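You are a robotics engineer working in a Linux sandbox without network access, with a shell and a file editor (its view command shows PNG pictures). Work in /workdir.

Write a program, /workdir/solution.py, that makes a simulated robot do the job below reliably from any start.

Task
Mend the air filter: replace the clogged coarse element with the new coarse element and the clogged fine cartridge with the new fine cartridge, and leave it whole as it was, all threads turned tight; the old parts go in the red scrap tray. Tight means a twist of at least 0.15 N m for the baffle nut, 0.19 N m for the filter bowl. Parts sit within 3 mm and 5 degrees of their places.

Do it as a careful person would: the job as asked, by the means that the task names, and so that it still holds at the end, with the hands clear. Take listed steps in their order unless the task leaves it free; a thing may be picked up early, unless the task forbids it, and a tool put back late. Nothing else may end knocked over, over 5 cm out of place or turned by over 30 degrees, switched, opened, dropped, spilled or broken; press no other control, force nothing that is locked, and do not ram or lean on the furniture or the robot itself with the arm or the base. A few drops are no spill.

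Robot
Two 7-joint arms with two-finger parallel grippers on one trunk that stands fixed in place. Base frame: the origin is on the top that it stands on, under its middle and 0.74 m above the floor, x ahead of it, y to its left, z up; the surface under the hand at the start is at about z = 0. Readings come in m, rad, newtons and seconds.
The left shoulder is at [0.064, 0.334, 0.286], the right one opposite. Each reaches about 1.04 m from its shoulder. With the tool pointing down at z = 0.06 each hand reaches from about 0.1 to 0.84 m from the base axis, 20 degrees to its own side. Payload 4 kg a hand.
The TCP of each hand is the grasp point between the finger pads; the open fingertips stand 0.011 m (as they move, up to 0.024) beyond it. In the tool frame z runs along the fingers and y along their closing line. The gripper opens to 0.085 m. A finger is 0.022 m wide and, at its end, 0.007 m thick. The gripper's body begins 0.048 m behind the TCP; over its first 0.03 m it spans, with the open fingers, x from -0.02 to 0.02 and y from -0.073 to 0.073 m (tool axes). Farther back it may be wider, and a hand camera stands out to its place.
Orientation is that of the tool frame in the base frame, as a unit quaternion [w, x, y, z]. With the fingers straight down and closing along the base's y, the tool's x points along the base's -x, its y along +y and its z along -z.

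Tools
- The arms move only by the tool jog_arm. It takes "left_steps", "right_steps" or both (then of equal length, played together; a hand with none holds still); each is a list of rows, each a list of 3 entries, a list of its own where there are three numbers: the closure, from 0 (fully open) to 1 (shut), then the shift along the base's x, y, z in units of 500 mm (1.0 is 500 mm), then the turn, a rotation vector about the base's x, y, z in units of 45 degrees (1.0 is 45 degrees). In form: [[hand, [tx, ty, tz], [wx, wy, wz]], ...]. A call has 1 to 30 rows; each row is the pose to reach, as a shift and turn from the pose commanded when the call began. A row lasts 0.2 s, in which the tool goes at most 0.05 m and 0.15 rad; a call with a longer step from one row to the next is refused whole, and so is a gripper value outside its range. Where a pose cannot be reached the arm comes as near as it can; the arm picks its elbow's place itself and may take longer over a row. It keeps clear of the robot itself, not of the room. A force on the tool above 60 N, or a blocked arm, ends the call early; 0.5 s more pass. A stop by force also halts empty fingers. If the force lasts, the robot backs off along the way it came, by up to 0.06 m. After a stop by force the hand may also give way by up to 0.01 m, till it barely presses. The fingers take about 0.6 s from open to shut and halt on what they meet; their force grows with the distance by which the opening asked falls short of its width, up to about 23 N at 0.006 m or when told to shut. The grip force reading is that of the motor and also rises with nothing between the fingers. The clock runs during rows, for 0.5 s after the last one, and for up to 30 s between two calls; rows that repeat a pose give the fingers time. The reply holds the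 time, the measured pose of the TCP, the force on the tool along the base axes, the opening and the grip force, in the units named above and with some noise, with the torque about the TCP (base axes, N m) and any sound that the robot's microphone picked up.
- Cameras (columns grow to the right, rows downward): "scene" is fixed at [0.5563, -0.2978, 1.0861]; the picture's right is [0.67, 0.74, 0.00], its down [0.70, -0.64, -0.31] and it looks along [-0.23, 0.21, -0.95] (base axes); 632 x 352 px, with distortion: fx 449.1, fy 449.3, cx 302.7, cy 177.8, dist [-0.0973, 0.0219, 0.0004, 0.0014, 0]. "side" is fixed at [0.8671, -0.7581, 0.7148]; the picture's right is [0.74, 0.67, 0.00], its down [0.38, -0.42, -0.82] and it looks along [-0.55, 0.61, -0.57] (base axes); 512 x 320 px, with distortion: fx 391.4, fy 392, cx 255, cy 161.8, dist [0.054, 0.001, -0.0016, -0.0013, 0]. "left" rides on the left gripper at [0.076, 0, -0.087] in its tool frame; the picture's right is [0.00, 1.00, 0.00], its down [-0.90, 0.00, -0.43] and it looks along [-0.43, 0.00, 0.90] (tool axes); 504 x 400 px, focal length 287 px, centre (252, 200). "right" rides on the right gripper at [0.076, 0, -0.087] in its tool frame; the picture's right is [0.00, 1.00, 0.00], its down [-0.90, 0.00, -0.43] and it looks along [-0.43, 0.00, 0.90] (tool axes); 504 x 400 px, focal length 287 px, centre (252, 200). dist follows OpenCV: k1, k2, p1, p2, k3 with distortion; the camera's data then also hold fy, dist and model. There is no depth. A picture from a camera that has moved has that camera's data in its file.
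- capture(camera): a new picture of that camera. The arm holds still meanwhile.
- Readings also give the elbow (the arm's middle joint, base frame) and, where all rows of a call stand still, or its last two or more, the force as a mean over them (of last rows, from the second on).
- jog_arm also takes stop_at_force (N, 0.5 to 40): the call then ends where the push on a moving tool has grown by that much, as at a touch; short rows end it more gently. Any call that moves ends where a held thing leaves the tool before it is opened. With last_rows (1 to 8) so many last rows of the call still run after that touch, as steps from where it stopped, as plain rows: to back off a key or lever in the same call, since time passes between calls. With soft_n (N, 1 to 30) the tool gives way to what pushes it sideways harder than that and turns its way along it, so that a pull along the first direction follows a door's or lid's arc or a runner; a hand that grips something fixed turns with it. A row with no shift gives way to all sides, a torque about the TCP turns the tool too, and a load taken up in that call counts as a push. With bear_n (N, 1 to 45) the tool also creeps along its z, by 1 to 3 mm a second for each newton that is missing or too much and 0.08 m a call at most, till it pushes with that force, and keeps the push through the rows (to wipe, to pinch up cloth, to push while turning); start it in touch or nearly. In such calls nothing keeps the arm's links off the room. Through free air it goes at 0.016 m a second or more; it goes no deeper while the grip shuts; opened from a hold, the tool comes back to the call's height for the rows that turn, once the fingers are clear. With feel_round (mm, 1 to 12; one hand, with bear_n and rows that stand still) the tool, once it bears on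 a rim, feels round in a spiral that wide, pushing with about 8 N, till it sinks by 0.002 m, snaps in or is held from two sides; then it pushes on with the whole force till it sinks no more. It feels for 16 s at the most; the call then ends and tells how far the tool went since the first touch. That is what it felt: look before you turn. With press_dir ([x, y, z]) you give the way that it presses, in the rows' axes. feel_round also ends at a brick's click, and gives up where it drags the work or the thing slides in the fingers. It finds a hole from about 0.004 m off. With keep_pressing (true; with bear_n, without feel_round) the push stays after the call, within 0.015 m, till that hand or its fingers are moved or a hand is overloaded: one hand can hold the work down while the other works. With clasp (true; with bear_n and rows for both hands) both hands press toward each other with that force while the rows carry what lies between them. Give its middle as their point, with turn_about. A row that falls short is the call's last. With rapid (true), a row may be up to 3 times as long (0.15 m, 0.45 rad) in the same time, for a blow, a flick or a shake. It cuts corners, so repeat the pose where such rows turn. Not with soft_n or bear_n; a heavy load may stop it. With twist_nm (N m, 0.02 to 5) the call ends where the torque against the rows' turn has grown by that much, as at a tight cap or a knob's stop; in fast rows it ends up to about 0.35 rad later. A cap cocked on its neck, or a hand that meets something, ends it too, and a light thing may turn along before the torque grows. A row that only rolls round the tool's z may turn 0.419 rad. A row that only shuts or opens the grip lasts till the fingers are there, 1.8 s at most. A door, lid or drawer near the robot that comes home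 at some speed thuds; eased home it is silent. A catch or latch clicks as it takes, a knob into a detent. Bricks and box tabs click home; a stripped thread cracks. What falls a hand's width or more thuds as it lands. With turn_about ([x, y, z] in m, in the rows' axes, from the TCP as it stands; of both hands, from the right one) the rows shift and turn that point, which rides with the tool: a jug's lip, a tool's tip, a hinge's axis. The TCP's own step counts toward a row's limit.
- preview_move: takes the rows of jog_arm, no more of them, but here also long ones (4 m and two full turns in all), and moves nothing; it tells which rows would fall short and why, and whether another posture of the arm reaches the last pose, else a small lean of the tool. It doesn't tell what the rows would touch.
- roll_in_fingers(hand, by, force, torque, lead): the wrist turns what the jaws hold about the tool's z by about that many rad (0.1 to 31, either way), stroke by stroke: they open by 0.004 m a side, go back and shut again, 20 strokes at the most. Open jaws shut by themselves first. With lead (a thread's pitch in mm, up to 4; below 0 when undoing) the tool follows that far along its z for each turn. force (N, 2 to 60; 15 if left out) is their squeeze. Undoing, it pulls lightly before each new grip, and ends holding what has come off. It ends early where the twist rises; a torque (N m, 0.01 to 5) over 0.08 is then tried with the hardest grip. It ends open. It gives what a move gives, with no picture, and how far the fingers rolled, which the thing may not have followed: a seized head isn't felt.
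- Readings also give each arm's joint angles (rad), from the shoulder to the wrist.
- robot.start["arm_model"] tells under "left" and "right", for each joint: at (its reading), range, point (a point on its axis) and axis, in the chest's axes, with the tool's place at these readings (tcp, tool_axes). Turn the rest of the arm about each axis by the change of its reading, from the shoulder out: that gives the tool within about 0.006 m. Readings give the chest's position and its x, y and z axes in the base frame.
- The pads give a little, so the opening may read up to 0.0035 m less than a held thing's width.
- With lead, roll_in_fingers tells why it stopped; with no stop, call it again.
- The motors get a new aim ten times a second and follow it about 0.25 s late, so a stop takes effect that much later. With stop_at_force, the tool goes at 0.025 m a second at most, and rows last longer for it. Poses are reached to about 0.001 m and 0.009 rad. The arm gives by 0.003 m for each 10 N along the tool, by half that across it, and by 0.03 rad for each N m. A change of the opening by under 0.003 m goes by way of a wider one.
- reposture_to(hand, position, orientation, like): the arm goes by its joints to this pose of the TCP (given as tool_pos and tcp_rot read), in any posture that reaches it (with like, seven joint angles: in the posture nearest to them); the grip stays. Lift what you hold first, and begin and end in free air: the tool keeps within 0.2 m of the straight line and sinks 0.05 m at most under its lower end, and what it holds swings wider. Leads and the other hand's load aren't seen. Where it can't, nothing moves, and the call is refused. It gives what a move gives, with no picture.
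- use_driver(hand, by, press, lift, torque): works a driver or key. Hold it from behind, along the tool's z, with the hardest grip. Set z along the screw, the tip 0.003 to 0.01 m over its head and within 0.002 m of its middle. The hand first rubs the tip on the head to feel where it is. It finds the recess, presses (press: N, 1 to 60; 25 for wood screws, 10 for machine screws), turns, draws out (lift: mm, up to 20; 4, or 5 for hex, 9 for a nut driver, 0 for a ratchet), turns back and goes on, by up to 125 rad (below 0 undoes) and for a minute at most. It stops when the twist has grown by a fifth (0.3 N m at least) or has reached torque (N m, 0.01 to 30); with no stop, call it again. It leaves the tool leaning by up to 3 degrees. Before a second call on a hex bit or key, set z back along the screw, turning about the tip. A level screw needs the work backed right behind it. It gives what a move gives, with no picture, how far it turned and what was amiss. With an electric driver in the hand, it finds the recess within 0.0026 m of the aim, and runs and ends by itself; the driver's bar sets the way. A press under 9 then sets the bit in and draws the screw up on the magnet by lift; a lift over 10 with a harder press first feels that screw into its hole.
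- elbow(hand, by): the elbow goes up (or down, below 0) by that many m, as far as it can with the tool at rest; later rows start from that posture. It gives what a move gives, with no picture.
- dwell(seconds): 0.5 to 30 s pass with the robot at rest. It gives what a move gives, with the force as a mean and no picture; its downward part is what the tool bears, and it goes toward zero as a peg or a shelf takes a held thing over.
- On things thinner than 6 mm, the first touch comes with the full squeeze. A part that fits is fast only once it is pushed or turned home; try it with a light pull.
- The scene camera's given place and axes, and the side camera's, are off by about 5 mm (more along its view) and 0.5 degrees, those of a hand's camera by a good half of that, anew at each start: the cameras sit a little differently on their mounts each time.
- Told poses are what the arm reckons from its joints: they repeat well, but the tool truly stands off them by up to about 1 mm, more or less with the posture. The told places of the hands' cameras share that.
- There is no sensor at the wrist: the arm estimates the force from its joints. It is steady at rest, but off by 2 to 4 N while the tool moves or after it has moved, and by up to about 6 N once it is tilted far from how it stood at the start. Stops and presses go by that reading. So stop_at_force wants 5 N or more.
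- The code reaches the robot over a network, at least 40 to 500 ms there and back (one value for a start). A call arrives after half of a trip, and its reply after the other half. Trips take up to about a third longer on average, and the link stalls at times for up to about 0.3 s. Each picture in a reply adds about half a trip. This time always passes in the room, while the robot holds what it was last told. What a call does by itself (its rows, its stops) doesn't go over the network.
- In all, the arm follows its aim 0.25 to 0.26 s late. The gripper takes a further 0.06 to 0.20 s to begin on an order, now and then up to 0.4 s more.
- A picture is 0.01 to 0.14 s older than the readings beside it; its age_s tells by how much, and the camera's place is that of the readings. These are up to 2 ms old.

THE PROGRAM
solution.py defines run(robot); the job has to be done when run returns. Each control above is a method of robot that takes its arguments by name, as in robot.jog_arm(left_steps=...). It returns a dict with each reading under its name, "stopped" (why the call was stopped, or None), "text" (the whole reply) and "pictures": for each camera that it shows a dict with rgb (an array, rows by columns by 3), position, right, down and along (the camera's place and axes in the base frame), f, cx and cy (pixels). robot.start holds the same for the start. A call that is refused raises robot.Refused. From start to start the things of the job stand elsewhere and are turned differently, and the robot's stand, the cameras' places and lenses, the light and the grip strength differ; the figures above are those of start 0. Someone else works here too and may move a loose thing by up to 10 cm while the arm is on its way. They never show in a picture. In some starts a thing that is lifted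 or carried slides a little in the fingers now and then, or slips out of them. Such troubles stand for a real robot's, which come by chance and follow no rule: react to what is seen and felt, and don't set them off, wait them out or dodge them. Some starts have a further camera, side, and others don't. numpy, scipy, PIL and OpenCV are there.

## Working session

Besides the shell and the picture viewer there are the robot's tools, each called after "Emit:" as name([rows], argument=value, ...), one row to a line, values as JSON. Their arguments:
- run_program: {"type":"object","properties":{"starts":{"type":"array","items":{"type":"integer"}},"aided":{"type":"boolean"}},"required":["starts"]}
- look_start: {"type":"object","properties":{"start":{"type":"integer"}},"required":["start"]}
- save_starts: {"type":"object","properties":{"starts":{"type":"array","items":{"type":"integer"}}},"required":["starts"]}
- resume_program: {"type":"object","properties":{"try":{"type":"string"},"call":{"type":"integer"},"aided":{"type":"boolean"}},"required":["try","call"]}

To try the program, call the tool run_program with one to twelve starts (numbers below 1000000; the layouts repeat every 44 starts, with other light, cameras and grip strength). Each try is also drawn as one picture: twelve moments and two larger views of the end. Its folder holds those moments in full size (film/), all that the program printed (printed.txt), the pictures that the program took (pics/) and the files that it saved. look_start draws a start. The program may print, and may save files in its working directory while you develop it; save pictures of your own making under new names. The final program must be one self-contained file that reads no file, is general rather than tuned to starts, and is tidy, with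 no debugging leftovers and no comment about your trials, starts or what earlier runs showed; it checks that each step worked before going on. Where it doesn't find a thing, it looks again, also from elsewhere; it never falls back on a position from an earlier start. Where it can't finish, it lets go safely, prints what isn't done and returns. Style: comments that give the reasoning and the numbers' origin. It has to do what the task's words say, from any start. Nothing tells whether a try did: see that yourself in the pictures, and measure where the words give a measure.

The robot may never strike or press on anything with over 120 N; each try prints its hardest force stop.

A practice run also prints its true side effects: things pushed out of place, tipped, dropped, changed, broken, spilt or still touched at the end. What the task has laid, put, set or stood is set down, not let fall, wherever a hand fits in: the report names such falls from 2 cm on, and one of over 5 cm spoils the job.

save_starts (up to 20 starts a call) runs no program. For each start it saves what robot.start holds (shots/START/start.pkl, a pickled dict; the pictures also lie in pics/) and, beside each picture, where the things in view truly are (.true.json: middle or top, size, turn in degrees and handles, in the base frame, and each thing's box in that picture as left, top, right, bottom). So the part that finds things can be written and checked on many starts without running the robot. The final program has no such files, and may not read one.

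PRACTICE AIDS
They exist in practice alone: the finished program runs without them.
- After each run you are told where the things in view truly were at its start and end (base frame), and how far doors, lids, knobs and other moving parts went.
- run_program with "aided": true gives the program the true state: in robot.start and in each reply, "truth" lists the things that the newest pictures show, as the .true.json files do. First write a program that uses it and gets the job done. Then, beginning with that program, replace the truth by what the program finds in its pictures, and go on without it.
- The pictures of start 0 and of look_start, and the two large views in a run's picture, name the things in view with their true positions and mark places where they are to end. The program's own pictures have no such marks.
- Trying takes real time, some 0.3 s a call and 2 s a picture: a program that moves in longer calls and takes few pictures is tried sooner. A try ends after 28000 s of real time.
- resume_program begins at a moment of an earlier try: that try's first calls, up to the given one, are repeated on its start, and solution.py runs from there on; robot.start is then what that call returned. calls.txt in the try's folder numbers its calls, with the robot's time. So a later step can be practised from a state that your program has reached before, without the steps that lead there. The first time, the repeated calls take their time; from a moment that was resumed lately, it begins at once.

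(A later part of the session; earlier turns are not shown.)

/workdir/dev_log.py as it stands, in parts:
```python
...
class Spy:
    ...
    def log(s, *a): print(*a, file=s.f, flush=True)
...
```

Emit:
run_program(starts=[16,1,19,12,5,10,41,33,6,39,105,7], aided=true)

```text
start 16: the program ran to its end; ended at 737 s after 262 calls; force stops 0; side effects: none; picture: runs/022_start16/film.png
truly, at the start (base frame, m): new coarse element middle [0.259, -0.229, 0.017], turned 135.0 degrees; new fine cartridge middle [0.262, -0.388, 0.028], turned -74.0 degrees; baffle nut middle [0.15, -0.232, 0.102], turned 90.0 degrees; filter bowl middle [0.15, -0.232, 0.109], turned 90.0 degrees; filter bowl middle [0.15, -0.128, 0.109], turned 90.0 degrees; clogged coarse element middle [0.15, -0.232, 0.079], turned 90.0 degrees; clogged fine cartridge middle [0.15, -0.128, 0.09], turned 90.0 degrees; red scrap tray top [0.145, 0.08, 0.004], turned 90.0 degrees
truly, at the end (base frame, m): new coarse element middle [0.15, -0.233, 0.079], turned 105.0 degrees; new fine cartridge middle [0.172, -0.33, 0.014], turned -108.0 degrees; baffle nut middle [0.15, -0.232, 0.102], turned -130.0 degrees; filter bowl middle [0.32, -0.12, 0.047], turned 47.0 degrees; filter bowl middle [0.34, 0.02, 0.047], turned 137.0 degrees; clogged coarse element middle [0.17, 0.061, 0.021], turned 90.0 degrees; clogged fine cartridge middle [0.152, 0.09, 0.032], turned 57.0 degrees; red scrap tray top [0.145, 0.08, 0.004], turned 90.0 degrees; filter leaflet middle [-0.13, -0.298, 0.133], turned 83.0 degrees; parts bin middle [-0.25, -0.64, 0.063], turned 93.0 degrees
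Setback: the baffle nut slipped out of the fingers
Setback: stopped in row 6 (left hand): it sank and bears again, or is held from two sides; the commanded pose is now the measured one
Setback: the fingers shut to 0.000 m, not on the new cartridge
Setback: the new cartridge slipped out of the fingers
Setback: no hand can get at the new cartridge
Setback: no hand can get at the new cartridge
Setback: no hand can get at the new cartridge
Not done: fit the new cartridge; tighten the fine filter's bowl; tighten the coarse filter's bowl.
t 737 calls 262

start 1: the program ran to its end; ended at 525 s after 208 calls; force stops 0; side effects: fl bin was pushed out of place; picture: runs/022_start1/film.png
truly, at the start (base frame, m): new coarse element middle [0.09, 0.148, 0.017], turned -34.0 degrees; new fine cartridge middle [0.107, 0.258, 0.028], turned 112.0 degrees; baffle nut middle [0.2, -0.018, 0.102], turned -90.0 degrees; filter bowl middle [0.2, -0.018, 0.109], turned -90.0 degrees; filter bowl middle [0.2, -0.122, 0.109], turned -90.0 degrees; clogged coarse element middle [0.2, -0.018, 0.079], turned -90.0 degrees; clogged fine cartridge middle [0.2, -0.122, 0.09], turned -90.0 degrees; red scrap tray top [0.205, -0.33, 0.004], turned -90.0 degrees; filter leaflet middle [0.488, -0.097, 0.133], turned -87.0 degrees; red scrap tray middle [0.205, -0.33, 0.018], turned -90.0 degrees
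truly, at the end (base frame, m): new coarse element middle [0.549, 0.267, 0.013], turned 43.0 degrees; new fine cartridge middle [0.107, 0.258, 0.028], turned 112.0 degrees; baffle nut middle [0.04, -0.16, 0.007], turned -132.0 degrees; filter bowl middle [0.34, 0.221, 0.047], turned 13.0 degrees; filter bowl middle [0.2, -0.122, 0.109], turned -90.0 degrees; clogged coarse element middle [0.204, -0.312, 0.021], turned -102.0 degrees; clogged fine cartridge middle [0.2, -0.122, 0.09], turned -90.0 degrees; red scrap tray top [0.205, -0.33, 0.004], turned -90.0 degrees
Setback: the new element slipped out of the fingers
Setback: the fingers shut to 0.006 m, not on the new element
Setback: the new element slipped out of the fingers
Setback: something is under the left hand at [0.539 0.276 0.123]
Setback: the new element is nowhere to be seen
Not done: fit the new element; tighten the baffle nut; take off the fine filter's bowl; put the clogged cartridge in the tray; fit the new cartridge; tighten the fine filter's bowl; tighten the coarse filter's bowl.
t 524 calls 208

start 19: the program ran to its end; ended at 926 s after 320 calls; force stops 0; side effects: none; picture: runs/022_start19/film.png
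truly, at the start (base frame, m): new coarse element middle [0.102, -0.23, 0.017], turned 138.0 degrees; new fine cartridge middle [0.158, 0.182, 0.028], turned 166.0 degrees; baffle nut middle [0.2, -0.118, 0.102], turned -90.0 degrees; filter bowl middle [0.2, -0.118, 0.109], turned -90.0 degrees; filter bowl middle [0.2, -0.222, 0.109], turned -90.0 degrees; clogged coarse element middle [0.2, -0.118, 0.079], turned -90.0 degrees; clogged fine cartridge middle [0.2, -0.222, 0.09], turned -90.0 degrees; red scrap tray top [0.205, -0.43, 0.004], turned -90.0 degrees; filter leaflet middle [0.476, -0.159, 0.133], turned -103.0 degrees; red scrap tray middle [0.205, -0.43, 0.018], turned -90.0 degrees
truly, at the end (base frame, m): new coarse element middle [0.2, -0.118, 0.079], turned -141.0 degrees; new fine cartridge middle [0.2, -0.223, 0.09], turned 129.0 degrees; baffle nut middle [0.2, -0.118, 0.102], turned -70.0 degrees; filter bowl middle [0.2, -0.118, 0.109], turned 12.0 degrees; filter bowl middle [0.2, -0.222, 0.109], turned -11.0 degrees; clogged coarse element middle [0.207, -0.367, 0.017], turned -180.0 degrees; clogged fine cartridge middle [0.217, -0.431, 0.032], turned -117.0 degrees; red scrap tray top [0.205, -0.416, 0.004], turned -90.0 degrees; filter leaflet middle [0.476, -0.159, 0.133], turned -103.0 degrees; red scrap tray middle [0.205, -0.416, 0.018], turned -90.0 degrees
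Setback: there is no place for the clogged cartridge
Setback: the left hand fell short of [0.32  0.12  0.109]
Setback: the fingers shut to 0.000 m, not on the clogged cartridge
Both inserts are replaced, all threads are tight, the old parts are in the tray.
t 926 calls 320

start 12: the program ran to its end; ended at 792 s after 270 calls; force stops 0; side effects: none; picture: runs/022_start12/film.png
truly, at the start (base frame, m): new coarse element middle [0.064, -0.225, 0.017], turned 0.0 degrees; new fine cartridge middle [0.144, 0.057, 0.028], turned 134.0 degrees; baffle nut middle [0.318, -0.1, 0.102], turned 0.0 degrees; filter bowl middle [0.318, -0.1, 0.109], turned 0.0 degrees; filter bowl middle [0.422, -0.1, 0.109], turned 0.0 degrees; clogged coarse element middle [0.318, -0.1, 0.079], turned 0.0 degrees; clogged fine cartridge middle [0.422, -0.1, 0.09], turned 0.0 degrees; red scrap tray top [0.63, -0.095, 0.004], turned 0.0 degrees; filter leaflet middle [0.45, 0.112, 0.133], turned -8.0 degrees
truly, at the end (base frame, m): new coarse element middle [0.318, -0.1, 0.079], turned -73.0 degrees; new fine cartridge middle [0.422, -0.1, 0.09], turned 55.0 degrees; baffle nut middle [0.318, -0.1, 0.102], turned 52.0 degrees; filter bowl middle [0.318, -0.1, 0.109], turned 23.0 degrees; filter bowl middle [0.422, -0.1, 0.109], turned 114.0 degrees; clogged coarse element middle [0.612, -0.09, 0.021], turned -11.0 degrees; clogged fine cartridge middle [0.673, -0.092, 0.032], turned -67.0 degrees; red scrap tray top [0.63, -0.095, 0.004], turned 0.0 degrees; filter leaflet middle [0.45, 0.112, 0.133], turned -8.0 degrees; red scrap tray middle [0.63, -0.095, 0.018], turned 0.0 degrees
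Both inserts are replaced, all threads are tight, the old parts are in the tray.
t 791 calls 270

start 5: the program ran to its end; ended at 719 s after 258 calls; force stops 0; side effects: none; picture: runs/022_start5/film.png
truly, at the start (base frame, m): new coarse element middle [0.1, -0.225, 0.017], turned -110.0 degrees; new fine cartridge middle [0.318, 0.043, 0.028], turned 80.0 degrees; baffle nut middle [0.318, -0.1, 0.102], turned 0.0 degrees; filter bowl middle [0.318, -0.1, 0.109], turned 0.0 degrees; filter bowl middle [0.422, -0.1, 0.109], turned 0.0 degrees; clogged coarse element middle [0.318, -0.1, 0.079], turned 0.0 degrees; clogged fine cartridge middle [0.422, -0.1, 0.09], turned 0.0 degrees; red scrap tray top [0.63, -0.095, 0.004], turned 0.0 degrees; filter leaflet middle [0.37, 0.248, 0.133], turned 13.0 degrees
truly, at the end (base frame, m): new coarse element middle [0.318, -0.1, 0.079], turned -90.0 degrees; new fine cartridge middle [0.422, -0.1, 0.09], turned 69.0 degrees; baffle nut middle [0.318, -0.1, 0.102], turned -6.0 degrees; filter bowl middle [0.318, -0.1, 0.109], turned -32.0 degrees; filter bowl middle [0.422, -0.1, 0.109], turned 136.0 degrees; clogged coarse element middle [0.61, -0.096, 0.021], turned -11.0 degrees; clogged fine cartridge middle [0.674, -0.093, 0.032], turned -80.0 degrees; red scrap tray top [0.63, -0.095, 0.004], turned 0.0 degrees; filter leaflet middle [0.37, 0.248, 0.133], turned 13.0 degrees; red scrap tray middle [0.63, -0.095, 0.018], turned 0.0 degrees
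Both inserts are replaced, all threads are tight, the old parts are in the tray.
t 719 calls 258

start 10: the program ran to its end; ended at 711 s after 246 calls; force stops 0; side effects: none; picture: runs/022_start10/film.png
truly, at the start (base frame, m): new coarse element middle [0.105, 0.089, 0.017], turned -35.0 degrees; new fine cartridge middle [0.003, 0.146, 0.028], turned 89.0 degrees; baffle nut middle [0.2, 0.082, 0.102], turned -90.0 degrees; filter bowl middle [0.2, 0.082, 0.109], turned -90.0 degrees; filter bowl middle [0.2, -0.022, 0.109], turned -90.0 degrees; clogged coarse element middle [0.2, 0.082, 0.079], turned -90.0 degrees; clogged fine cartridge middle [0.2, -0.022, 0.09], turned -90.0 degrees; red scrap tray top [0.205, -0.23, 0.004], turned -90.0 degrees; filter leaflet middle [0.49, -0.062, 0.133], turned -102.0 degrees
truly, at the end (base frame, m): new coarse element middle [0.2, 0.081, 0.079], turned -69.0 degrees; new fine cartridge middle [0.2, -0.022, 0.09], turned 44.0 degrees; baffle nut middle [0.2, 0.082, 0.102], turned -64.0 degrees; filter bowl middle [0.2, 0.082, 0.109], turned 0.0 degrees; filter bowl middle [0.2, -0.022, 0.109], turned 1.0 degrees; clogged coarse element middle [0.2, -0.198, 0.021], turned -100.0 degrees; clogged fine cartridge middle [0.227, -0.211, 0.032], turned 148.0 degrees; red scrap tray top [0.205, -0.23, 0.004], turned -90.0 degrees; filter leaflet middle [0.49, -0.062, 0.133], turned -102.0 degrees; red scrap tray middle [0.205, -0.23, 0.018], turned -90.0 degrees
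Both inserts are replaced, all threads are tight, the old parts are in the tray.
t 711 calls 246

start 41: the program ran to its end; ended at 848 s after 297 calls; force stops 0; side effects: none; picture: runs/022_start41/film.png
truly, at the start (base frame, m): new coarse element middle [0.025, -0.125, 0.017], turned -61.0 degrees; new fine cartridge middle [0.288, 0.183, 0.028], turned -124.0 degrees; baffle nut middle [0.2, -0.118, 0.102], turned -90.0 degrees; filter bowl middle [0.2, -0.118, 0.109], turned -90.0 degrees; filter bowl middle [0.2, -0.222, 0.109], turned -90.0 degrees; clogged coarse element middle [0.2, -0.118, 0.079], turned -90.0 degrees; clogged fine cartridge middle [0.2, -0.222, 0.09], turned -90.0 degrees; red scrap tray top [0.205, -0.43, 0.004], turned -90.0 degrees; filter leaflet middle [0.537, -0.079, 0.133], turned -82.0 degrees; red scrap tray middle [0.205, -0.43, 0.018], turned -90.0 degrees
truly, at the end (base frame, m): new coarse element middle [0.2, -0.117, 0.079], turned 31.0 degrees; new fine cartridge middle [0.2, -0.222, 0.09], turned 169.0 degrees; baffle nut middle [0.2, -0.118, 0.102], turned -96.0 degrees; filter bowl middle [0.2, -0.118, 0.109], turned 27.0 degrees; filter bowl middle [0.2, -0.222, 0.109], turned 34.0 degrees; clogged coarse element middle [0.194, -0.372, 0.021], turned -146.0 degrees; clogged fine cartridge middle [0.214, -0.416, 0.032], turned -124.0 degrees; red scrap tray top [0.205, -0.431, 0.004], turned -90.0 degrees; filter leaflet middle [0.537, -0.079, 0.133], turned -82.0 degrees; red scrap tray middle [0.205, -0.431, 0.018], turned -90.0 degrees
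Setback: the new element slipped out of the fingers
Setback: the fingers shut to 0.006 m, not on the new element
Setback: the coarse filter's bowl slipped out of the fingers
Both inserts are replaced, all threads are tight, the old parts are in the tray.
t 848 calls 297

start 33: the program ran to its end; ended at 594 s after 197 calls; force stops 0; side effects: none; picture: runs/022_start33/film.png
truly, at the start (base frame, m): new coarse element middle [0.152, -0.295, 0.017], turned 141.0 degrees; new fine cartridge middle [0.251, -0.201, 0.028], turned 86.0 degrees; baffle nut middle [0.318, -0.1, 0.102], turned 0.0 degrees; filter bowl middle [0.318, -0.1, 0.109], turned 0.0 degrees; filter bowl middle [0.422, -0.1, 0.109], turned 0.0 degrees; clogged coarse element middle [0.318, -0.1, 0.079], turned 0.0 degrees; clogged fine cartridge middle [0.422, -0.1, 0.09], turned 0.0 degrees; red scrap tray top [0.63, -0.095, 0.004], turned 0.0 degrees; filter leaflet middle [0.333, 0.124, 0.133], turned -9.0 degrees
truly, at the end (base frame, m): new coarse element middle [0.318, -0.1, 0.079], turned 138.0 degrees; new fine cartridge middle [0.335, -0.201, 0.014], turned 139.0 degrees; baffle nut middle [0.318, -0.1, 0.102], turned 12.0 degrees; filter bowl middle [0.36, -0.26, 0.047], turned -44.0 degrees; filter bowl middle [0.5, -0.259, 0.047], turned 22.0 degrees; clogged coarse element middle [0.614, -0.097, 0.021], turned -11.0 degrees; clogged fine cartridge middle [0.673, -0.099, 0.032], turned -90.0 degrees; red scrap tray top [0.63, -0.095, 0.004], turned 0.0 degrees; red scrap tray middle [0.63, -0.095, 0.018], turned 0.0 degrees; filter leaflet middle [0.333, 0.124, 0.133], turned -9.0 degrees
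Setback: the new cartridge slipped out of the fingers
Setback: no hand can get at the new cartridge
Setback: no hand can get at the new cartridge
Setback: no hand can get at the new cartridge
Setback: no hand can get at the new cartridge
Not done: fit the new cartridge; tighten the fine filter's bowl; tighten the coarse filter's bowl.
t 593 calls 197

start 6: the program ran to its end; ended at 932 s after 380 calls; force stops 0; side effects: none; picture: runs/022_start6/film.png
truly, at the start (base frame, m): new coarse element middle [0.196, 0.358, 0.017], turned 126.0 degrees; new fine cartridge middle [0.166, 0.246, 0.028], turned 106.0 degrees; baffle nut middle [0.15, 0.132, 0.102], turned -90.0 degrees; filter bowl middle [0.15, 0.132, 0.109], turned -90.0 degrees; filter bowl middle [0.15, 0.028, 0.109], turned -90.0 degrees; clogged coarse element middle [0.15, 0.132, 0.079], turned -90.0 degrees; clogged fine cartridge middle [0.15, 0.028, 0.09], turned -90.0 degrees; red scrap tray top [0.155, -0.18, 0.004], turned -90.0 degrees; filter leaflet middle [0.456, 0.124, 0.133], turned -82.0 degrees; parts bin middle [0.55, 0.54, 0.063], turned -87.0 degrees
truly, at the end (base frame, m): new coarse element middle [0.149, 0.132, 0.079], turned -164.0 degrees; new fine cartridge middle [0.15, 0.028, 0.09], turned 96.0 degrees; baffle nut middle [0.15, 0.132, 0.102], turned -112.0 degrees; filter bowl middle [0.15, 0.132, 0.109], turned -10.0 degrees; filter bowl middle [0.15, 0.028, 0.109], turned -11.0 degrees; clogged coarse element middle [0.148, -0.164, 0.021], turned -157.0 degrees; clogged fine cartridge middle [0.179, -0.158, 0.032], turned 147.0 degrees; red scrap tray top [0.155, -0.18, 0.004], turned -90.0 degrees; parts bin middle [0.55,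 0.54, 0.063], turned -87.0 degrees; filter leaflet middle [0.456, 0.124, 0.133], turned -82.0 degrees; red scrap tray middle [0.155, -0.18, 0.018], turned -90.0 degrees
Setback: the baffle nut is nowhere to be seen
Setback: the fine filter's bowl is nowhere to be seen
Both inserts are replaced, all threads are tight, the old parts are in the tray.
t 932 calls 380

start 39: the program ran to its end; ended at 564 s after 199 calls; force stops 0; side effects: none; picture: runs/022_start39/film.png
truly, at the start (base frame, m): new coarse element middle [0.35, 0.18, 0.017], turned -154.0 degrees; new fine cartridge middle [0.043, 0.245, 0.028], turned 68.0 degrees; baffle nut middle [0.2, 0.082, 0.102], turned -90.0 degrees; filter bowl middle [0.2, 0.082, 0.109], turned -90.0 degrees; filter bowl middle [0.2, -0.022, 0.109], turned -90.0 degrees; clogged coarse element middle [0.2, 0.082, 0.079], turned -90.0 degrees; clogged fine cartridge middle [0.2, -0.022, 0.09], turned -90.0 degrees; red scrap tray top [0.205, -0.23, 0.004], turned -90.0 degrees; filter leaflet middle [0.537, -0.04, 0.133], turned -104.0 degrees; red scrap tray middle [0.205, -0.23, 0.018], turned -90.0 degrees; parts bin middle [0.6, 0.49, 0.063], turned -87.0 degrees
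truly, at the end (base frame, m): new coarse element middle [0.2, 0.082, 0.079], turned -145.0 degrees; new fine cartridge middle [0.043, 0.245, 0.028], turned 68.0 degrees; baffle nut middle [0.2, 0.082, 0.102], turned -131.0 degrees; filter bowl middle [0.36, 0.06, 0.047], turned -55.0 degrees; filter bowl middle [0.359, 0.181, 0.047], turned -56.0 degrees; clogged coarse element middle [0.213, -0.201, 0.021], turned -148.0 degrees; clogged fine cartridge middle [0.34, -0.059, 0.028], turned -135.0 degrees; red scrap tray top [0.205, -0.23, 0.004], turned -90.0 degrees; filter leaflet middle [0.537, -0.04, 0.133], turned -104.0 degrees; red scrap tray middle [0.205, -0.23, 0.018], turned -90.0 degrees
Setback: the fingers shut to 0.000 m, not on the baffle nut
Setback: no hand can get at the clogged cartridge
Setback: no hand can get at the clogged cartridge
Setback: no hand can get at the clogged cartridge
Setback: no hand can get at the clogged cartridge
Setback: no hand can get at the clogged cartridge
Not done: put the clogged cartridge in the tray; fit the new cartridge; tighten the fine filter's bowl; tighten the coarse filter's bowl.
t 564 calls 199

start 105: the program ran to its end; ended at 815 s after 293 calls; force stops 0; side effects: none; picture: runs/022_start105/film.png
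truly, at the start (base frame, m): new coarse element middle [0.31, -0.228, 0.017], turned 171.0 degrees; new fine cartridge middle [0.16, -0.065, 0.028], turned -152.0 degrees; baffle nut middle [0.318, -0.1, 0.102], turned 0.0 degrees; filter bowl middle [0.318, -0.1, 0.109], turned 0.0 degrees; filter bowl middle [0.422, -0.1, 0.109], turned 0.0 degrees; clogged coarse element middle [0.318, -0.1, 0.079], turned 0.0 degrees; clogged fine cartridge middle [0.422, -0.1, 0.09], turned 0.0 degrees; red scrap tray top [0.63, -0.095, 0.004], turned 0.0 degrees; filter leaflet middle [0.466, 0.179, 0.133], turned 0.0 degrees; red scrap tray middle [0.63, -0.095, 0.018], turned 0.0 degrees
truly, at the end (base frame, m): new coarse element middle [0.318, -0.1, 0.079], turned 88.0 degrees; new fine cartridge middle [0.422, -0.1, 0.09], turned -161.0 degrees; baffle nut middle [0.318, -0.1, 0.102], turned 59.0 degrees; filter bowl middle [0.318, -0.1, 0.109], turned 83.0 degrees; filter bowl middle [0.422, -0.1, 0.109], turned 93.0 degrees; clogged coarse element middle [0.608, -0.098, 0.021], turned -11.0 degrees; clogged fine cartridge middle [0.669, -0.095, 0.032], turned -72.0 degrees; red scrap tray top [0.63, -0.095, 0.004], turned 0.0 degrees; filter leaflet middle [0.466, 0.179, 0.133], turned 0.0 degrees; red scrap tray middle [0.63, -0.095, 0.018], turned 0.0 degrees
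Setback: the fingers shut to 0.000 m, not on the new element
Setback: stopped in row 6 (right hand): it sank and bears again, or is held from two sides; the commanded pose is now the measured one
Both inserts are replaced, all threads are tight, the old parts are in the tray.
t 815 calls 293

start 7: the program ran to its end; ended at 814 s after 261 calls; force stops 0; side effects: none; picture: runs/022_start7/film.png
truly, at the start (base frame, m): new coarse element middle [0.184, -0.017, 0.017], turned 53.0 degrees; new fine cartridge middle [0.04, -0.166, 0.028], turned -70.0 degrees; baffle nut middle [0.318, -0.1, 0.102], turned 0.0 degrees; filter bowl middle [0.318, -0.1, 0.109], turned 0.0 degrees; filter bowl middle [0.422, -0.1, 0.109], turned 0.0 degrees; clogged coarse element middle [0.318, -0.1, 0.079], turned 0.0 degrees; clogged fine cartridge middle [0.422, -0.1, 0.09], turned 0.0 degrees; red scrap tray top [0.63, -0.095, 0.004], turned 0.0 degrees; filter leaflet middle [0.452, 0.125, 0.133], turned -9.0 degrees
truly, at the end (base frame, m): new coarse element middle [0.318, -0.1, 0.079], turned 53.0 degrees; new fine cartridge middle [0.422, -0.101, 0.09], turned -131.0 degrees; baffle nut middle [0.318, -0.1, 0.102], turned 73.0 degrees; filter bowl middle [0.318, -0.1, 0.109], turned 14.0 degrees; filter bowl middle [0.422, -0.1, 0.109], turned 92.0 degrees; clogged coarse element middle [0.609, -0.095, 0.021], turned -11.0 degrees; clogged fine cartridge middle [0.671, -0.098, 0.032], turned -68.0 degrees; red scrap tray top [0.63, -0.095, 0.004], turned 0.0 degrees; filter leaflet middle [0.452, 0.125, 0.133], turned -9.0 degrees; red scrap tray middle [0.63, -0.095, 0.018], turned 0.0 degrees
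Both inserts are replaced, all threads are tight, the old parts are in the tray.
t 814 calls 261
```

```bash
cd /workdir; cat > ctx.sh <<'EOF'
#!/bin/bash
# ctx.sh dir before after
grep -n -B${2:-3} -A${3:-2} SETBACK $1/log.txt | sed -e 's/^[0-9]*[-:]//; s/stopped in row \([0-9]*\) ([a-z]* hand): /r\1 /; s/the force on the tool changed.*/TOUCH/; s/drive<go<travel/go/; s/ T-\?[0-9.]* q3/ q3/; s/ TXT.*//' | cut -c1-${4:-175}
EOF
chmod +x ctx.sh; for s in 16 33; do echo "=== $s"; ./ctx.sh runs/022_start$s 4 5; done
```

```text
=== 16
 59  206.6 unscrew<take_off<remove l p(0.1501 -0.2320 0.1271) y-2.15 tl0.007 o0.0299 F(0 -2 -4) q3 0.27 q7 -2.24 n16
 60  211.3 unscrew<take_off<remove l p(0.1498 -0.2321 0.1267) y-2.16 tl0.007 o0.0299 F(0 -2 -7) q3 0.27 q7 -2.24 n16
 61  215.8 unscrew<take_off<remove l p(0.1502 -0.2322 0.1279) y-2.16 tl0.009 o0.0304 F(-0 -3 -6) q3 0.27 q7 -2.24 n16
 62  217.5 probe<take_off<remove l p(0.1509 -0.2328 0.1556) y-2.16 tl0.013 o0.0000 F(-2 -1 -2) q3 0.27 q7 -2.24 n1 STOP r1 the held thing left the tool; the comman
SETBACK the baffle nut slipped out of the fingers
RECOVER
 63  220.1 recover<recover dwell {'seconds': 2}
 64  221.5 open<recover<recover l p(0.1509 -0.2328 0.1554) y-2.16 tl0.013 o0.0496 F(-2 -1 -1) q3 0.27 q7 -2.24 n1
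 65  224.3 probe<recover<recover l p(0.1508 -0.2327 0.2100) y-2.16 tl0.013 o0.0496 F(-2 -2 -2) q3 0.28 q7 -2.26 n2
 66  227.4 go<approach l p(0.1505 -0.2321 0.1517) y3.14 tl0.003 o0.0496 F(-1 0 -0) q3 0.05 q7 -1.38 n12
-
133  395.6 start_thread<insert<fit l p(0.1498 -0.2321 0.1302) y2.16 tl0.010 o0.0299 F(2 -2 -1) q3 -0.29 q7 -0.60 n22
134  396.6 start_thread<insert<fit l p(0.1486 -0.2317 0.1331) y2.16 tl0.006 o0.0299 F(-2 -1 -1) q3 -0.29 q7 -0.60 n2
135  399.0 start_thread<insert<fit l p(0.1491 -0.2315 0.1331) y-2.16 tl0.004 o0.0299 F(-1 -1 -1) q3 0.21 q7 -2.28 n9
136  405.8 press<insert<fit l p(0.1507 -0.2310 0.1275) y-2.17 tl0.015 o0.0299 F(-1 -1 0) q3 0.20 q7 -2.26 n6 STOP r6 it sank and bears again, or is held from
SETBACK r6 it sank and bears again, or is held from two sides; the commanded pose is now the measured one
RECOVER
137  409.7 probe<recover<recover l p(0.1510 -0.2310 0.2106) y-2.17 tl0.016 o0.0299 F(-0 -1 -2) q3 0.22 q7 -2.28 n3
138  412.7 go<set_down l p(0.3394 0.0205 0.0910) y3.14 tl0.004 o0.0299 F(-1 -0 0) q3 -0.02 q7 -0.85 n11
139  412.7 look<look_around<set_down<put_aside capture {'camera': 'left'}
   SPOT coarse filter's bowl False False False err False
-
   SPOT new cartridge True [ 0.2642 -0.3921  0.0275] [0. 0. 1.] err [ 2.2 -4.1 -0.5]
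239  689.5 go<approach l p(0.2617 -0.3880 0.1346) y2.09 tl0.296 o0.0505 F(1 -2 -2) q3 -0.19 q7 -0.41 n1
240  693.8 probe<descend<grasp<fetch l p(0.2615 -0.3874 0.0432) y2.09 tl0.296 o0.0505 F(1 -1 -1) q3 -0.17 q7 -0.44 n3
241  695.4 shut<grasp<fetch<fit l p(0.2619 -0.3873 0.0433) y2.09 tl0.300 o0.0000 F(0 -2 -2) q3 -0.17 q7 -0.44 n1
SETBACK the fingers shut to 0.000 m, not on the new cartridge
RECOVER
242  696.6 open<recover<recover l p(0.2619 -0.3873 0.0432) y2.09 tl0.300 o0.0496 F(0 -2 -2) q3 -0.17 q7 -0.44 n1
243  700.9 probe<recover<recover l p(0.2614 -0.3880 0.1339) y2.09 tl0.300 o0.0496 F(0 -2 -3) q3 -0.19 q7 -0.40 n3
244  702.2 go<approach l p(0.2616 -0.3878 0.1356) y2.09 tl0.300 o0.0496 F(-0 -2 -3) q3 -0.19 q7 -0.40 n1
245  702.2 look<look_around<fetch<fit capture {'camera': 'left'}
-
250  711.9 shut<grasp<fetch<fit l p(0.2271 -0.3445 0.0440) y2.94 tl0.000 o0.0275 F(-1 -1 -0) q3 -0.08 q7 -1.16 n1
251  715.9 regrip<grasp<fetch<fit l p(0.2262 -0.3454 0.0441) y1.38 tl0.004 o0.0275 F(-1 -0 -0) q3 -0.38 q7 0.31 n11
252  716.9 glide<grasp<fetch<fit l p(0.2265 -0.3450 0.1037) y1.38 tl0.006 o0.0275 F(-0 -2 -1) q3 -0.38 q7 0.33 n2
253  718.4 go<insert l p(0.2441 -0.2726 0.1223) y1.32 tl0.042 o0.0000 F(-2 0 0) q3 -0.39 q7 0.36 n9 STOP r4 the held thing left the tool; the comman
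SETBACK the new cartridge slipped out of the fingers
RECOVER
254  721.0 recover<recover dwell {'seconds': 2}
255  722.4 open<recover<recover l p(0.2423 -0.2734 0.1215) y1.32 tl0.044 o0.0505 F(-1 -1 -0) q3 -0.39 q7 0.36 n1
256  726.5 probe<recover<recover l p(0.2424 -0.2733 0.2095) y1.32 tl0.043 o0.0505 F(-1 -1 -1) q3 -0.40 q7 0.40 n3
257  726.5 look<tour<seek<fetch capture {'camera': 'scene'}
-
260  732.4 glide<go l p(0.1757 -0.3286 0.1347) y3.01 tl0.304 o0.0505 F(0 -1 -2) q3 -0.22 q7 -1.20 n1
261  732.4 look<look_around<fetch<fit capture {'camera': 'left'}
   SPOT new cartridge True [ 0.1768 -0.3316  0.014 ] [-0.94  0.33  0.  ] err [ 4.8 -1.6  0. ]
   SPOT new cartridge True [ 0.1768 -0.3316  0.014 ] [-0.94  0.33  0.  ] err [ 4.8 -1.6  0. ]
SETBACK no hand can get at the new cartridge
RECOVER
262  736.6 probe<recover<recover l p(0.1752 -0.3291 0.2091) y3.01 tl0.302 o0.0505 F(-0 -2 -1) q3 -0.21 q7 -1.24 n2
SETBACK no hand can get at the new cartridge
RECOVER
SETBACK no hand can get at the new cartridge
STEP withdraw []
RECOVER
=== 33
187  574.8 probe<descend<grasp<fetch r p(0.2508 -0.1936 0.0427) y-1.57 tl0.298 o0.0504 F(-1 1 1) q3 -0.01 q7 0.30 n3
188  576.7 shut<grasp<fetch<fit r p(0.2509 -0.1934 0.0429) y-1.57 tl0.298 o0.0277 F(-2 0 -0) q3 -0.01 q7 0.30 n1
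189  578.0 glide<grasp<fetch<fit r p(0.2513 -0.1932 0.1032) y-1.57 tl0.298 o0.0277 F(-0 1 -2) q3 -0.09 q7 0.41 n2
190  580.9 go<set_down r p(0.5113 -0.1779 0.1311) y-2.31 tl0.305 o0.0000 F(1 -3 -1) q3 0.10 q7 0.41 n14 STOP r11 the held thing left the tool; the comm
SETBACK the new cartridge slipped out of the fingers
RECOVER
191  583.7 recover<recover dwell {'seconds': 2}
192  585.1 open<recover<recover r p(0.5093 -0.1745 0.1311) y-2.30 tl0.301 o0.0508 F(0 -0 -1) q3 0.10 q7 0.42 n1
193  589.0 probe<recover<recover r p(0.5089 -0.1744 0.2105) y-2.30 tl0.301 o0.0508 F(-1 -0 -1) q3 0.09 q7 0.43 n2
194  589.0 look<tour<seek<fetch capture {'camera': 'scene'}
195  589.0 look<tour<seek<fetch capture {'camera': 'side'}
   SPOT new cartridge True [ 0.3263 -0.1809  0.014 ] [-0.9   0.43  0.  ] err [-8.7 20.1  0. ]
SETBACK no hand can get at the new cartridge
RECOVER
SETBACK no hand can get at the new cartridge
RECOVER
SETBACK no hand can get at the new cartridge
RECOVER
SETBACK no hand can get at the new cartridge
STEP withdraw []
RECOVER
196  592.3 drive<go<move_high<withdraw r p(0.5065 -0.1707 0.3003) y-2.29 tl0.007 o0.0508 F(1 1 0) q3 0.04 q7 0.53 n4
197  593.3 glide<drive<go<move_high r p(0.5096 -0.1747 0.2996) y-2.30 tl0.008 o0.0508 F(0 0 -1) q3 0.05 q7 0.53 n1
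```

```bash
cd /workdir && ls && wc -l src/*.py && cat src/a_head.py
```

```text
build.sh
cam.py
core.py
ctx.sh
dev_log.py
ed.py
lay.py
lib0.py
mock.py
mock1.txt
mock2.txt
mos.py
ov.py
ov2.py
pics
runs
sh.sh
shots
solution.py
src
start0
stat.py
t1.py
t2.py
t_cls.py
t_head.py
t_part.py
t_scene.py
v
  267 src/a_head.py
  278 src/b_vision.py
  302 src/c_motion.py
  377 src/d_room.py
  574 src/e_job.py
 1798 total
"""Service a two-stage air filter with a two-armed robot.

The fixed cameras give a rough map of the bench, a hand camera refines each place just before the
hand goes there, and touch gives the last millimetre. All lengths are in metres, all angles in
radians. The sizes of parts, furniture and robot were measured in pictures and by touch.
"""
import itertools
from dataclasses import dataclass, field, replace

import cv2
import numpy as np
from scipy.sparse.csgraph import dijkstra
from scipy.spatial.transform import Rotation

UP = np.array([0.0, 0.0, 1.0])
TURN = 2 * np.pi
FULL_OPENING = 0.085
MOST_SLIDE = 0.014  # a load that touches down this much early may just have slid in the fingers
HOVER = 0.135       # with the TCP this high the fingers clear any loose part, wherever it has gone

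PLATE = np.array([0.125, 0.055, 0.005])     # half length, half width, thickness
STATION_OFFSET = 0.052                      # from the plate's middle to either filter
HOUSING_TOP = 0.062
TRAY = np.array([0.085, 0.065, 0.035])      # half length, half width, height
TRAY_FLOOR = 0.004
LEAFLET = np.array([0.21, 0.153, 0.265])    # half width, how far its face leans back, height


@dataclass(frozen=True)
class Kind:
    """What a kind of part is like. All are round, so a foot point and an axis give their pose."""
    radius: float
    height: float
    width: float            # the opening that the fingers read when they hold it
    grip: float             # the TCP's height above its foot when it is held
    seat: float             # its foot's height when it is fitted
    shape: tuple            # the cylinders that a camera sees: (radius, from, to)
    pitch: float = 0.0      # of its thread, if it has one
    travel: float = 0.0     # from where the thread takes to where it is home
    twists: tuple = ()      # tightening torques in N m: the one aimed at, then ones that will do


# The fingertips reach 0.023 m past the TCP. The grips keep them above the bench for the flat nut,
# above the neck for the inserts and above the collar for a bowl. Of the clear bowls only the collar
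# and the drain plug show. The twists are twice what the job asks, then a fifth more than it asks.
BOWL = Kind(0.0255, 0.094, 0.0485, 0.054, HOUSING_TOP, ((0.0255, 0, 0.018), (0.007, 0.075, 0.087)),
            0.002, 0.004, (0.38, 0.3, 0.23))
NUT = Kind(0.0155, 0.013, 0.0307, 0.0265, 0.096, ((0.0155, 0, 0.013),),
           0.001, 0.006, (0.3, 0.24, 0.18))
ELEMENT = Kind(0.013, 0.034, 0.0257, 0.04, HOUSING_TOP, ((0.013, 0, 0.034),))
CARTRIDGE = Kind(0.014, 0.055, 0.028, 0.044, HOUSING_TOP, ((0.014, 0, 0.055),))


@dataclass(eq=False)
class Part:
    name: str
    kind: Kind
    colours: tuple              # the one that tells it apart, then any other that it has
    station: "Station"
    place: str                  # "filter", "bench", "hand", "tray" or "lost"
    foot: np.ndarray = None     # for a lost part, where it was last known to be
    axis: np.ndarray = field(default_factory=UP.copy)
    rise: float = 0.0           # how far up its thread the turns so far should have brought it
    fallen: bool = False        # whether it has slipped from the fingers and not been held since
    misses: list = field(default_factory=list)      # places where it seemed to be, and was not

    @property
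    def middle(self):
        return self.foot + self.axis * self.kind.height / 2

    @property
    def upright(self):
        return self.axis[2] > 0.9


@dataclass(eq=False)
class Station:
    """One of the two filters on the plate."""
    side: int                   # the end of the plate that it is on
    pin: tuple                  # radius and top of the stud or spigot in its middle
    centre: np.ndarray = None
    felt: bool = False          # whether the centre was found by touch, not only seen
    arm: "Arm" = None


class Setback(Exception):
    """A step did not work; the caller may try again in another way."""


# ------------------------------------------------------------------------------------ geometry

def rotation(vector):
    return Rotation.from_rotvec(vector).as_matrix()


def rotation_vector(matrix):
    return Rotation.from_matrix(matrix).as_rotvec()


def spin(angle):
    """Rotation (or a stack of rotations) about the vertical."""
    return rotation(np.multiply.outer(angle, UP))


def hand_rotation(yaw, lean=0.0):
    """Fingers down, closing along a level line; a positive lean raises the camera's side."""
    return spin(yaw) @ np.diag([-1.0, 1.0, -1.0]) @ rotation(np.multiply.outer(lean, [0, 1.0, 0]))


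def unit(vector):
    return vector / np.maximum(np.linalg.norm(vector, axis=-1, keepdims=True), 1e-9)


def frame_along(axis):
    """A right-handed frame whose z is the given axis."""
    side = unit(np.cross(UP if abs(axis[2]) < 0.9 else [1.0, 0, 0], axis))
    return np.stack([side, np.cross(axis, side), axis], axis=1)


def grid(*ranges):
    return np.array(list(itertools.product(*ranges)), float)


def at_height(point, height):
    return np.array([point[0], point[1], height])


def placed(poses, points):
    """Points given in a thing's own frame, for each of its poses (x, y, yaw) on the bench."""
    poses = np.atleast_2d(poses)
    shift = np.pad(poses[:, :2], ((0, 0), (0, 1)))
    return np.atleast_2d(points) @ spin(poses[:, 2]).transpose(0, 2, 1) + shift[:, None]


def rectangle(half_x, half_y, height, count=12):
    along = np.linspace(-1, 1, count)
    rim = np.vstack([grid(along, (-1, 1)), grid((-1, 1), along[1:-1])])
    return np.column_stack([rim * [half_x, half_y], np.full(len(rim), height)])


def climb(score, start, step, halvings=4):
    """Pattern search for the best score near start. Returns the score and where it is."""
    best, step = np.array(start, float), np.array(step, float)
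    moves = grid(*[(0, -1, 1) if size else (0,) for size in step])
    for _ in range(halvings + 1):
        for _ in range(12):
            scores = score(best + moves * step)
            choice = np.argmax(scores)
            best += moves[choice] * step
            if choice == 0:
                break
        step /= 2
    return scores[choice], best


class Chain:
    """One arm's kinematics, for many postures at once."""

    def __init__(self, start, side):
        model = start["arm_model"][side]
        chest, origin = np.array(start["chest axes"]).T, np.array(start["chest position"])
        self.zero = np.array(model["at"])
        self.low, self.high = np.array(model["range"]).T
        self.points = np.array(model["point"]) @ chest.T + origin
        self.axes = unit(np.array(model["axis"]) @ chest.T)
        self.tcp = chest @ model["tcp"] + origin
        self.rot = rotation(rotation_vector(chest @ np.array(model["tool_axes"]).T))
        self.skews = [np.cross(np.eye(3), axis) for axis in self.axes]

    def forward(self, joints):
        """The TCP, the tool's axes, and each joint's point and axis."""
        change = (np.atleast_2d(joints) - self.zero)[:, :, None, None]
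        rot, shift = np.tile(np.eye(3), (len(change), 1, 1)), np.zeros((len(change), 3))
        points, axes = [], []
        for k, skew in enumerate(self.skews):
            points.append(rot @ self.points[k] + shift)
            axes.append(rot @ self.axes[k])
            rot = rot @ (np.eye(3) + np.sin(change[:, k]) * skew
                         + (1 - np.cos(change[:, k])) * (skew @ skew))
            shift = points[-1] - rot @ self.points[k]
        return rot @ self.tcp + shift, rot @ self.rot, np.stack(points, 1), np.stack(axes, 1)

    def inverse(self, pos, rot, near=None):
        """Joint angles for tool poses, NaN where there are none.

        The third joint, which swings the elbow, is held: at zero (elbow up) or as in near.
        """
        pos, rot = np.reshape(pos, (-1, 3)), np.reshape(rot, (-1, 3, 3))
        count = max(len(pos), len(rot))
        pos, rot = np.broadcast_to(pos, (count, 3)), np.broadcast_to(rot, (count, 3, 3))
        if near is None:
            joints = np.tile([0, 0.6, 0, 1.8, 0, 0.74, 0], (count, 1))
            out = pos - 0.3 * rot[:, :, 2] - self.points[0]
            joints[:, 0] = np.arctan2(out[:, 1], out[:, 0]) * np.sign(self.axes[0, 2])
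            twist = self.forward(joints)[1].transpose(0, 2, 1) @ rot
            sense = np.sign(self.axes[6] @ self.rot[:, 2])
            joints[:, 6] = sense * np.arctan2(twist[:, 1, 0] - twist[:, 0, 1],
                                              twist[:, 0, 0] + twist[:, 1, 1])
        else:
            joints = np.array(np.broadcast_to(near, (count, 7)))
        for _ in range(25):
            tcp, tool, points, axes = self.forward(joints)
            error = np.hstack([pos - tcp, 0.3 * rotation_vector(rot @ tool.transpose(0, 2, 1))])
            if np.abs(error).max() < 1e-4:
                break
            slopes = np.concatenate([np.cross(axes, tcp[:, None] - points), 0.3 * axes], axis=2)
            slopes[:, 2] = 0
            step = np.linalg.solve(slopes @ slopes.transpose(0, 2, 1) + 1e-4 * np.eye(7),
                                   slopes @ error[..., None])[..., 0]
            joints += step / np.maximum(1, 2 * np.abs(step).max(axis=1, keepdims=True))
        if near is None:
            joints = (joints + np.pi) % TURN - np.pi
        joints[np.abs(error).max(axis=1) > 1e-3] = np.nan
        return joints

    def usable(self, joints, slack=1.0):
        """Whether postures keep off the joints' ends.

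        The wrist's roll gets the widest berth: near its end the arm swings the elbow out instead.
        """
        berth = slack * np.array([0.15, 0.1, 0, 0.03, 0.9, 0.1, 0.6])
        stretch = slack * np.array([0, 0, 0, 0.2, 0, 0, 0])
        return ((joints > self.low + berth + stretch) & (joints < self.high - berth)).all(axis=-1)


def hand_balls(opening):
    """The hand as balls (x, y, z, radius) in the tool frame; the first twelve are the fingers."""
    tip = np.interp(opening, [0.03, 0.05, 0.07, 0.085], [0.023, 0.0205, 0.016, 0.011])
    knuckle = np.interp(opening, [0, 0.085], [0.032, 0.075])
    sides = (-1, 1)
    balls = [(x * 0.006, y * (opening / 2 + 0.0065), tip - back, 0.0065)
             for back in (0.006, 0.018, 0.030) for x in sides for y in sides]
    balls += [(x * 0.007, y * (reach - 0.014), z, 0.014) for x in sides for y in sides
              for reach, z in ((knuckle, -0.028), (knuckle / 2 + 0.036, -0.052), (0.068, -0.076))]
    balls += [(0, y * 0.02, -0.068, 0.022) for y in sides]                          # palm
    balls += [(0, 0, z, 0.04) for z in (-0.115, -0.15, -0.19, -0.23, -0.27)]        # body
    balls += [(0.08, 0, -0.095, 0.023), (0.05, 0, -0.1, 0.02), (-0.04, 0, -0.097, 0.023)]  # camera
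    balls += [(0.056, y, -0.15, 0.026) for y in (-0.025, 0, 0.025)]                 # wrist camera
    return np.array(balls)


def link_balls(points):
    """Centres and radii of balls along the upper arm and the forearm."""
    share = np.linspace(0, 1, 8)[:, None]
    upper = points[:, None, 1] + share[1:] * (points[:, None, 3] - points[:, None, 1])
    fore = points[:, None, 3] + share[1:] * (points[:, None, 5] - points[:, None, 3])
    return np.concatenate([upper, fore], axis=1), np.repeat([0.06, 0.055], 7)


def arm_balls(chain, joints, on_hand):
    """Centres (for each posture) and radii of the balls on the hand, then those of the links."""
    tcp, rot, points, _ = chain.forward(joints)
    centres, radii = link_balls(points)
    hand = on_hand[:, :3] @ rot.transpose(0, 2, 1) + tcp[:, None]
    return np.concatenate([hand, centres], axis=1), np.concatenate([on_hand[:, 3], radii])


# The robot's mast as rods (one end, the other end, radius): its foot, bracket, pole and head.
MAST = [((0, 0, 0), (0, 0, 0.05), 0.055), ((-0.09, 0, 0.095), (0.05, 0, 0.095), 0.04),
        ((0, 0, 0.11), (-0.155, 0, 0.74), 0.027), ((-0.15, 0, 0.78), (-0.12, 0, 0.86), 0.055)]


def column(chain):
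    """An arm's column and shoulder, as rods."""
    shoulder = at_height(chain.points[0], chain.points[1, 2])
    return [(at_height(shoulder, 0), shoulder, 0.049), (shoulder - 0.05 * UP, shoulder, 0.064)]
```

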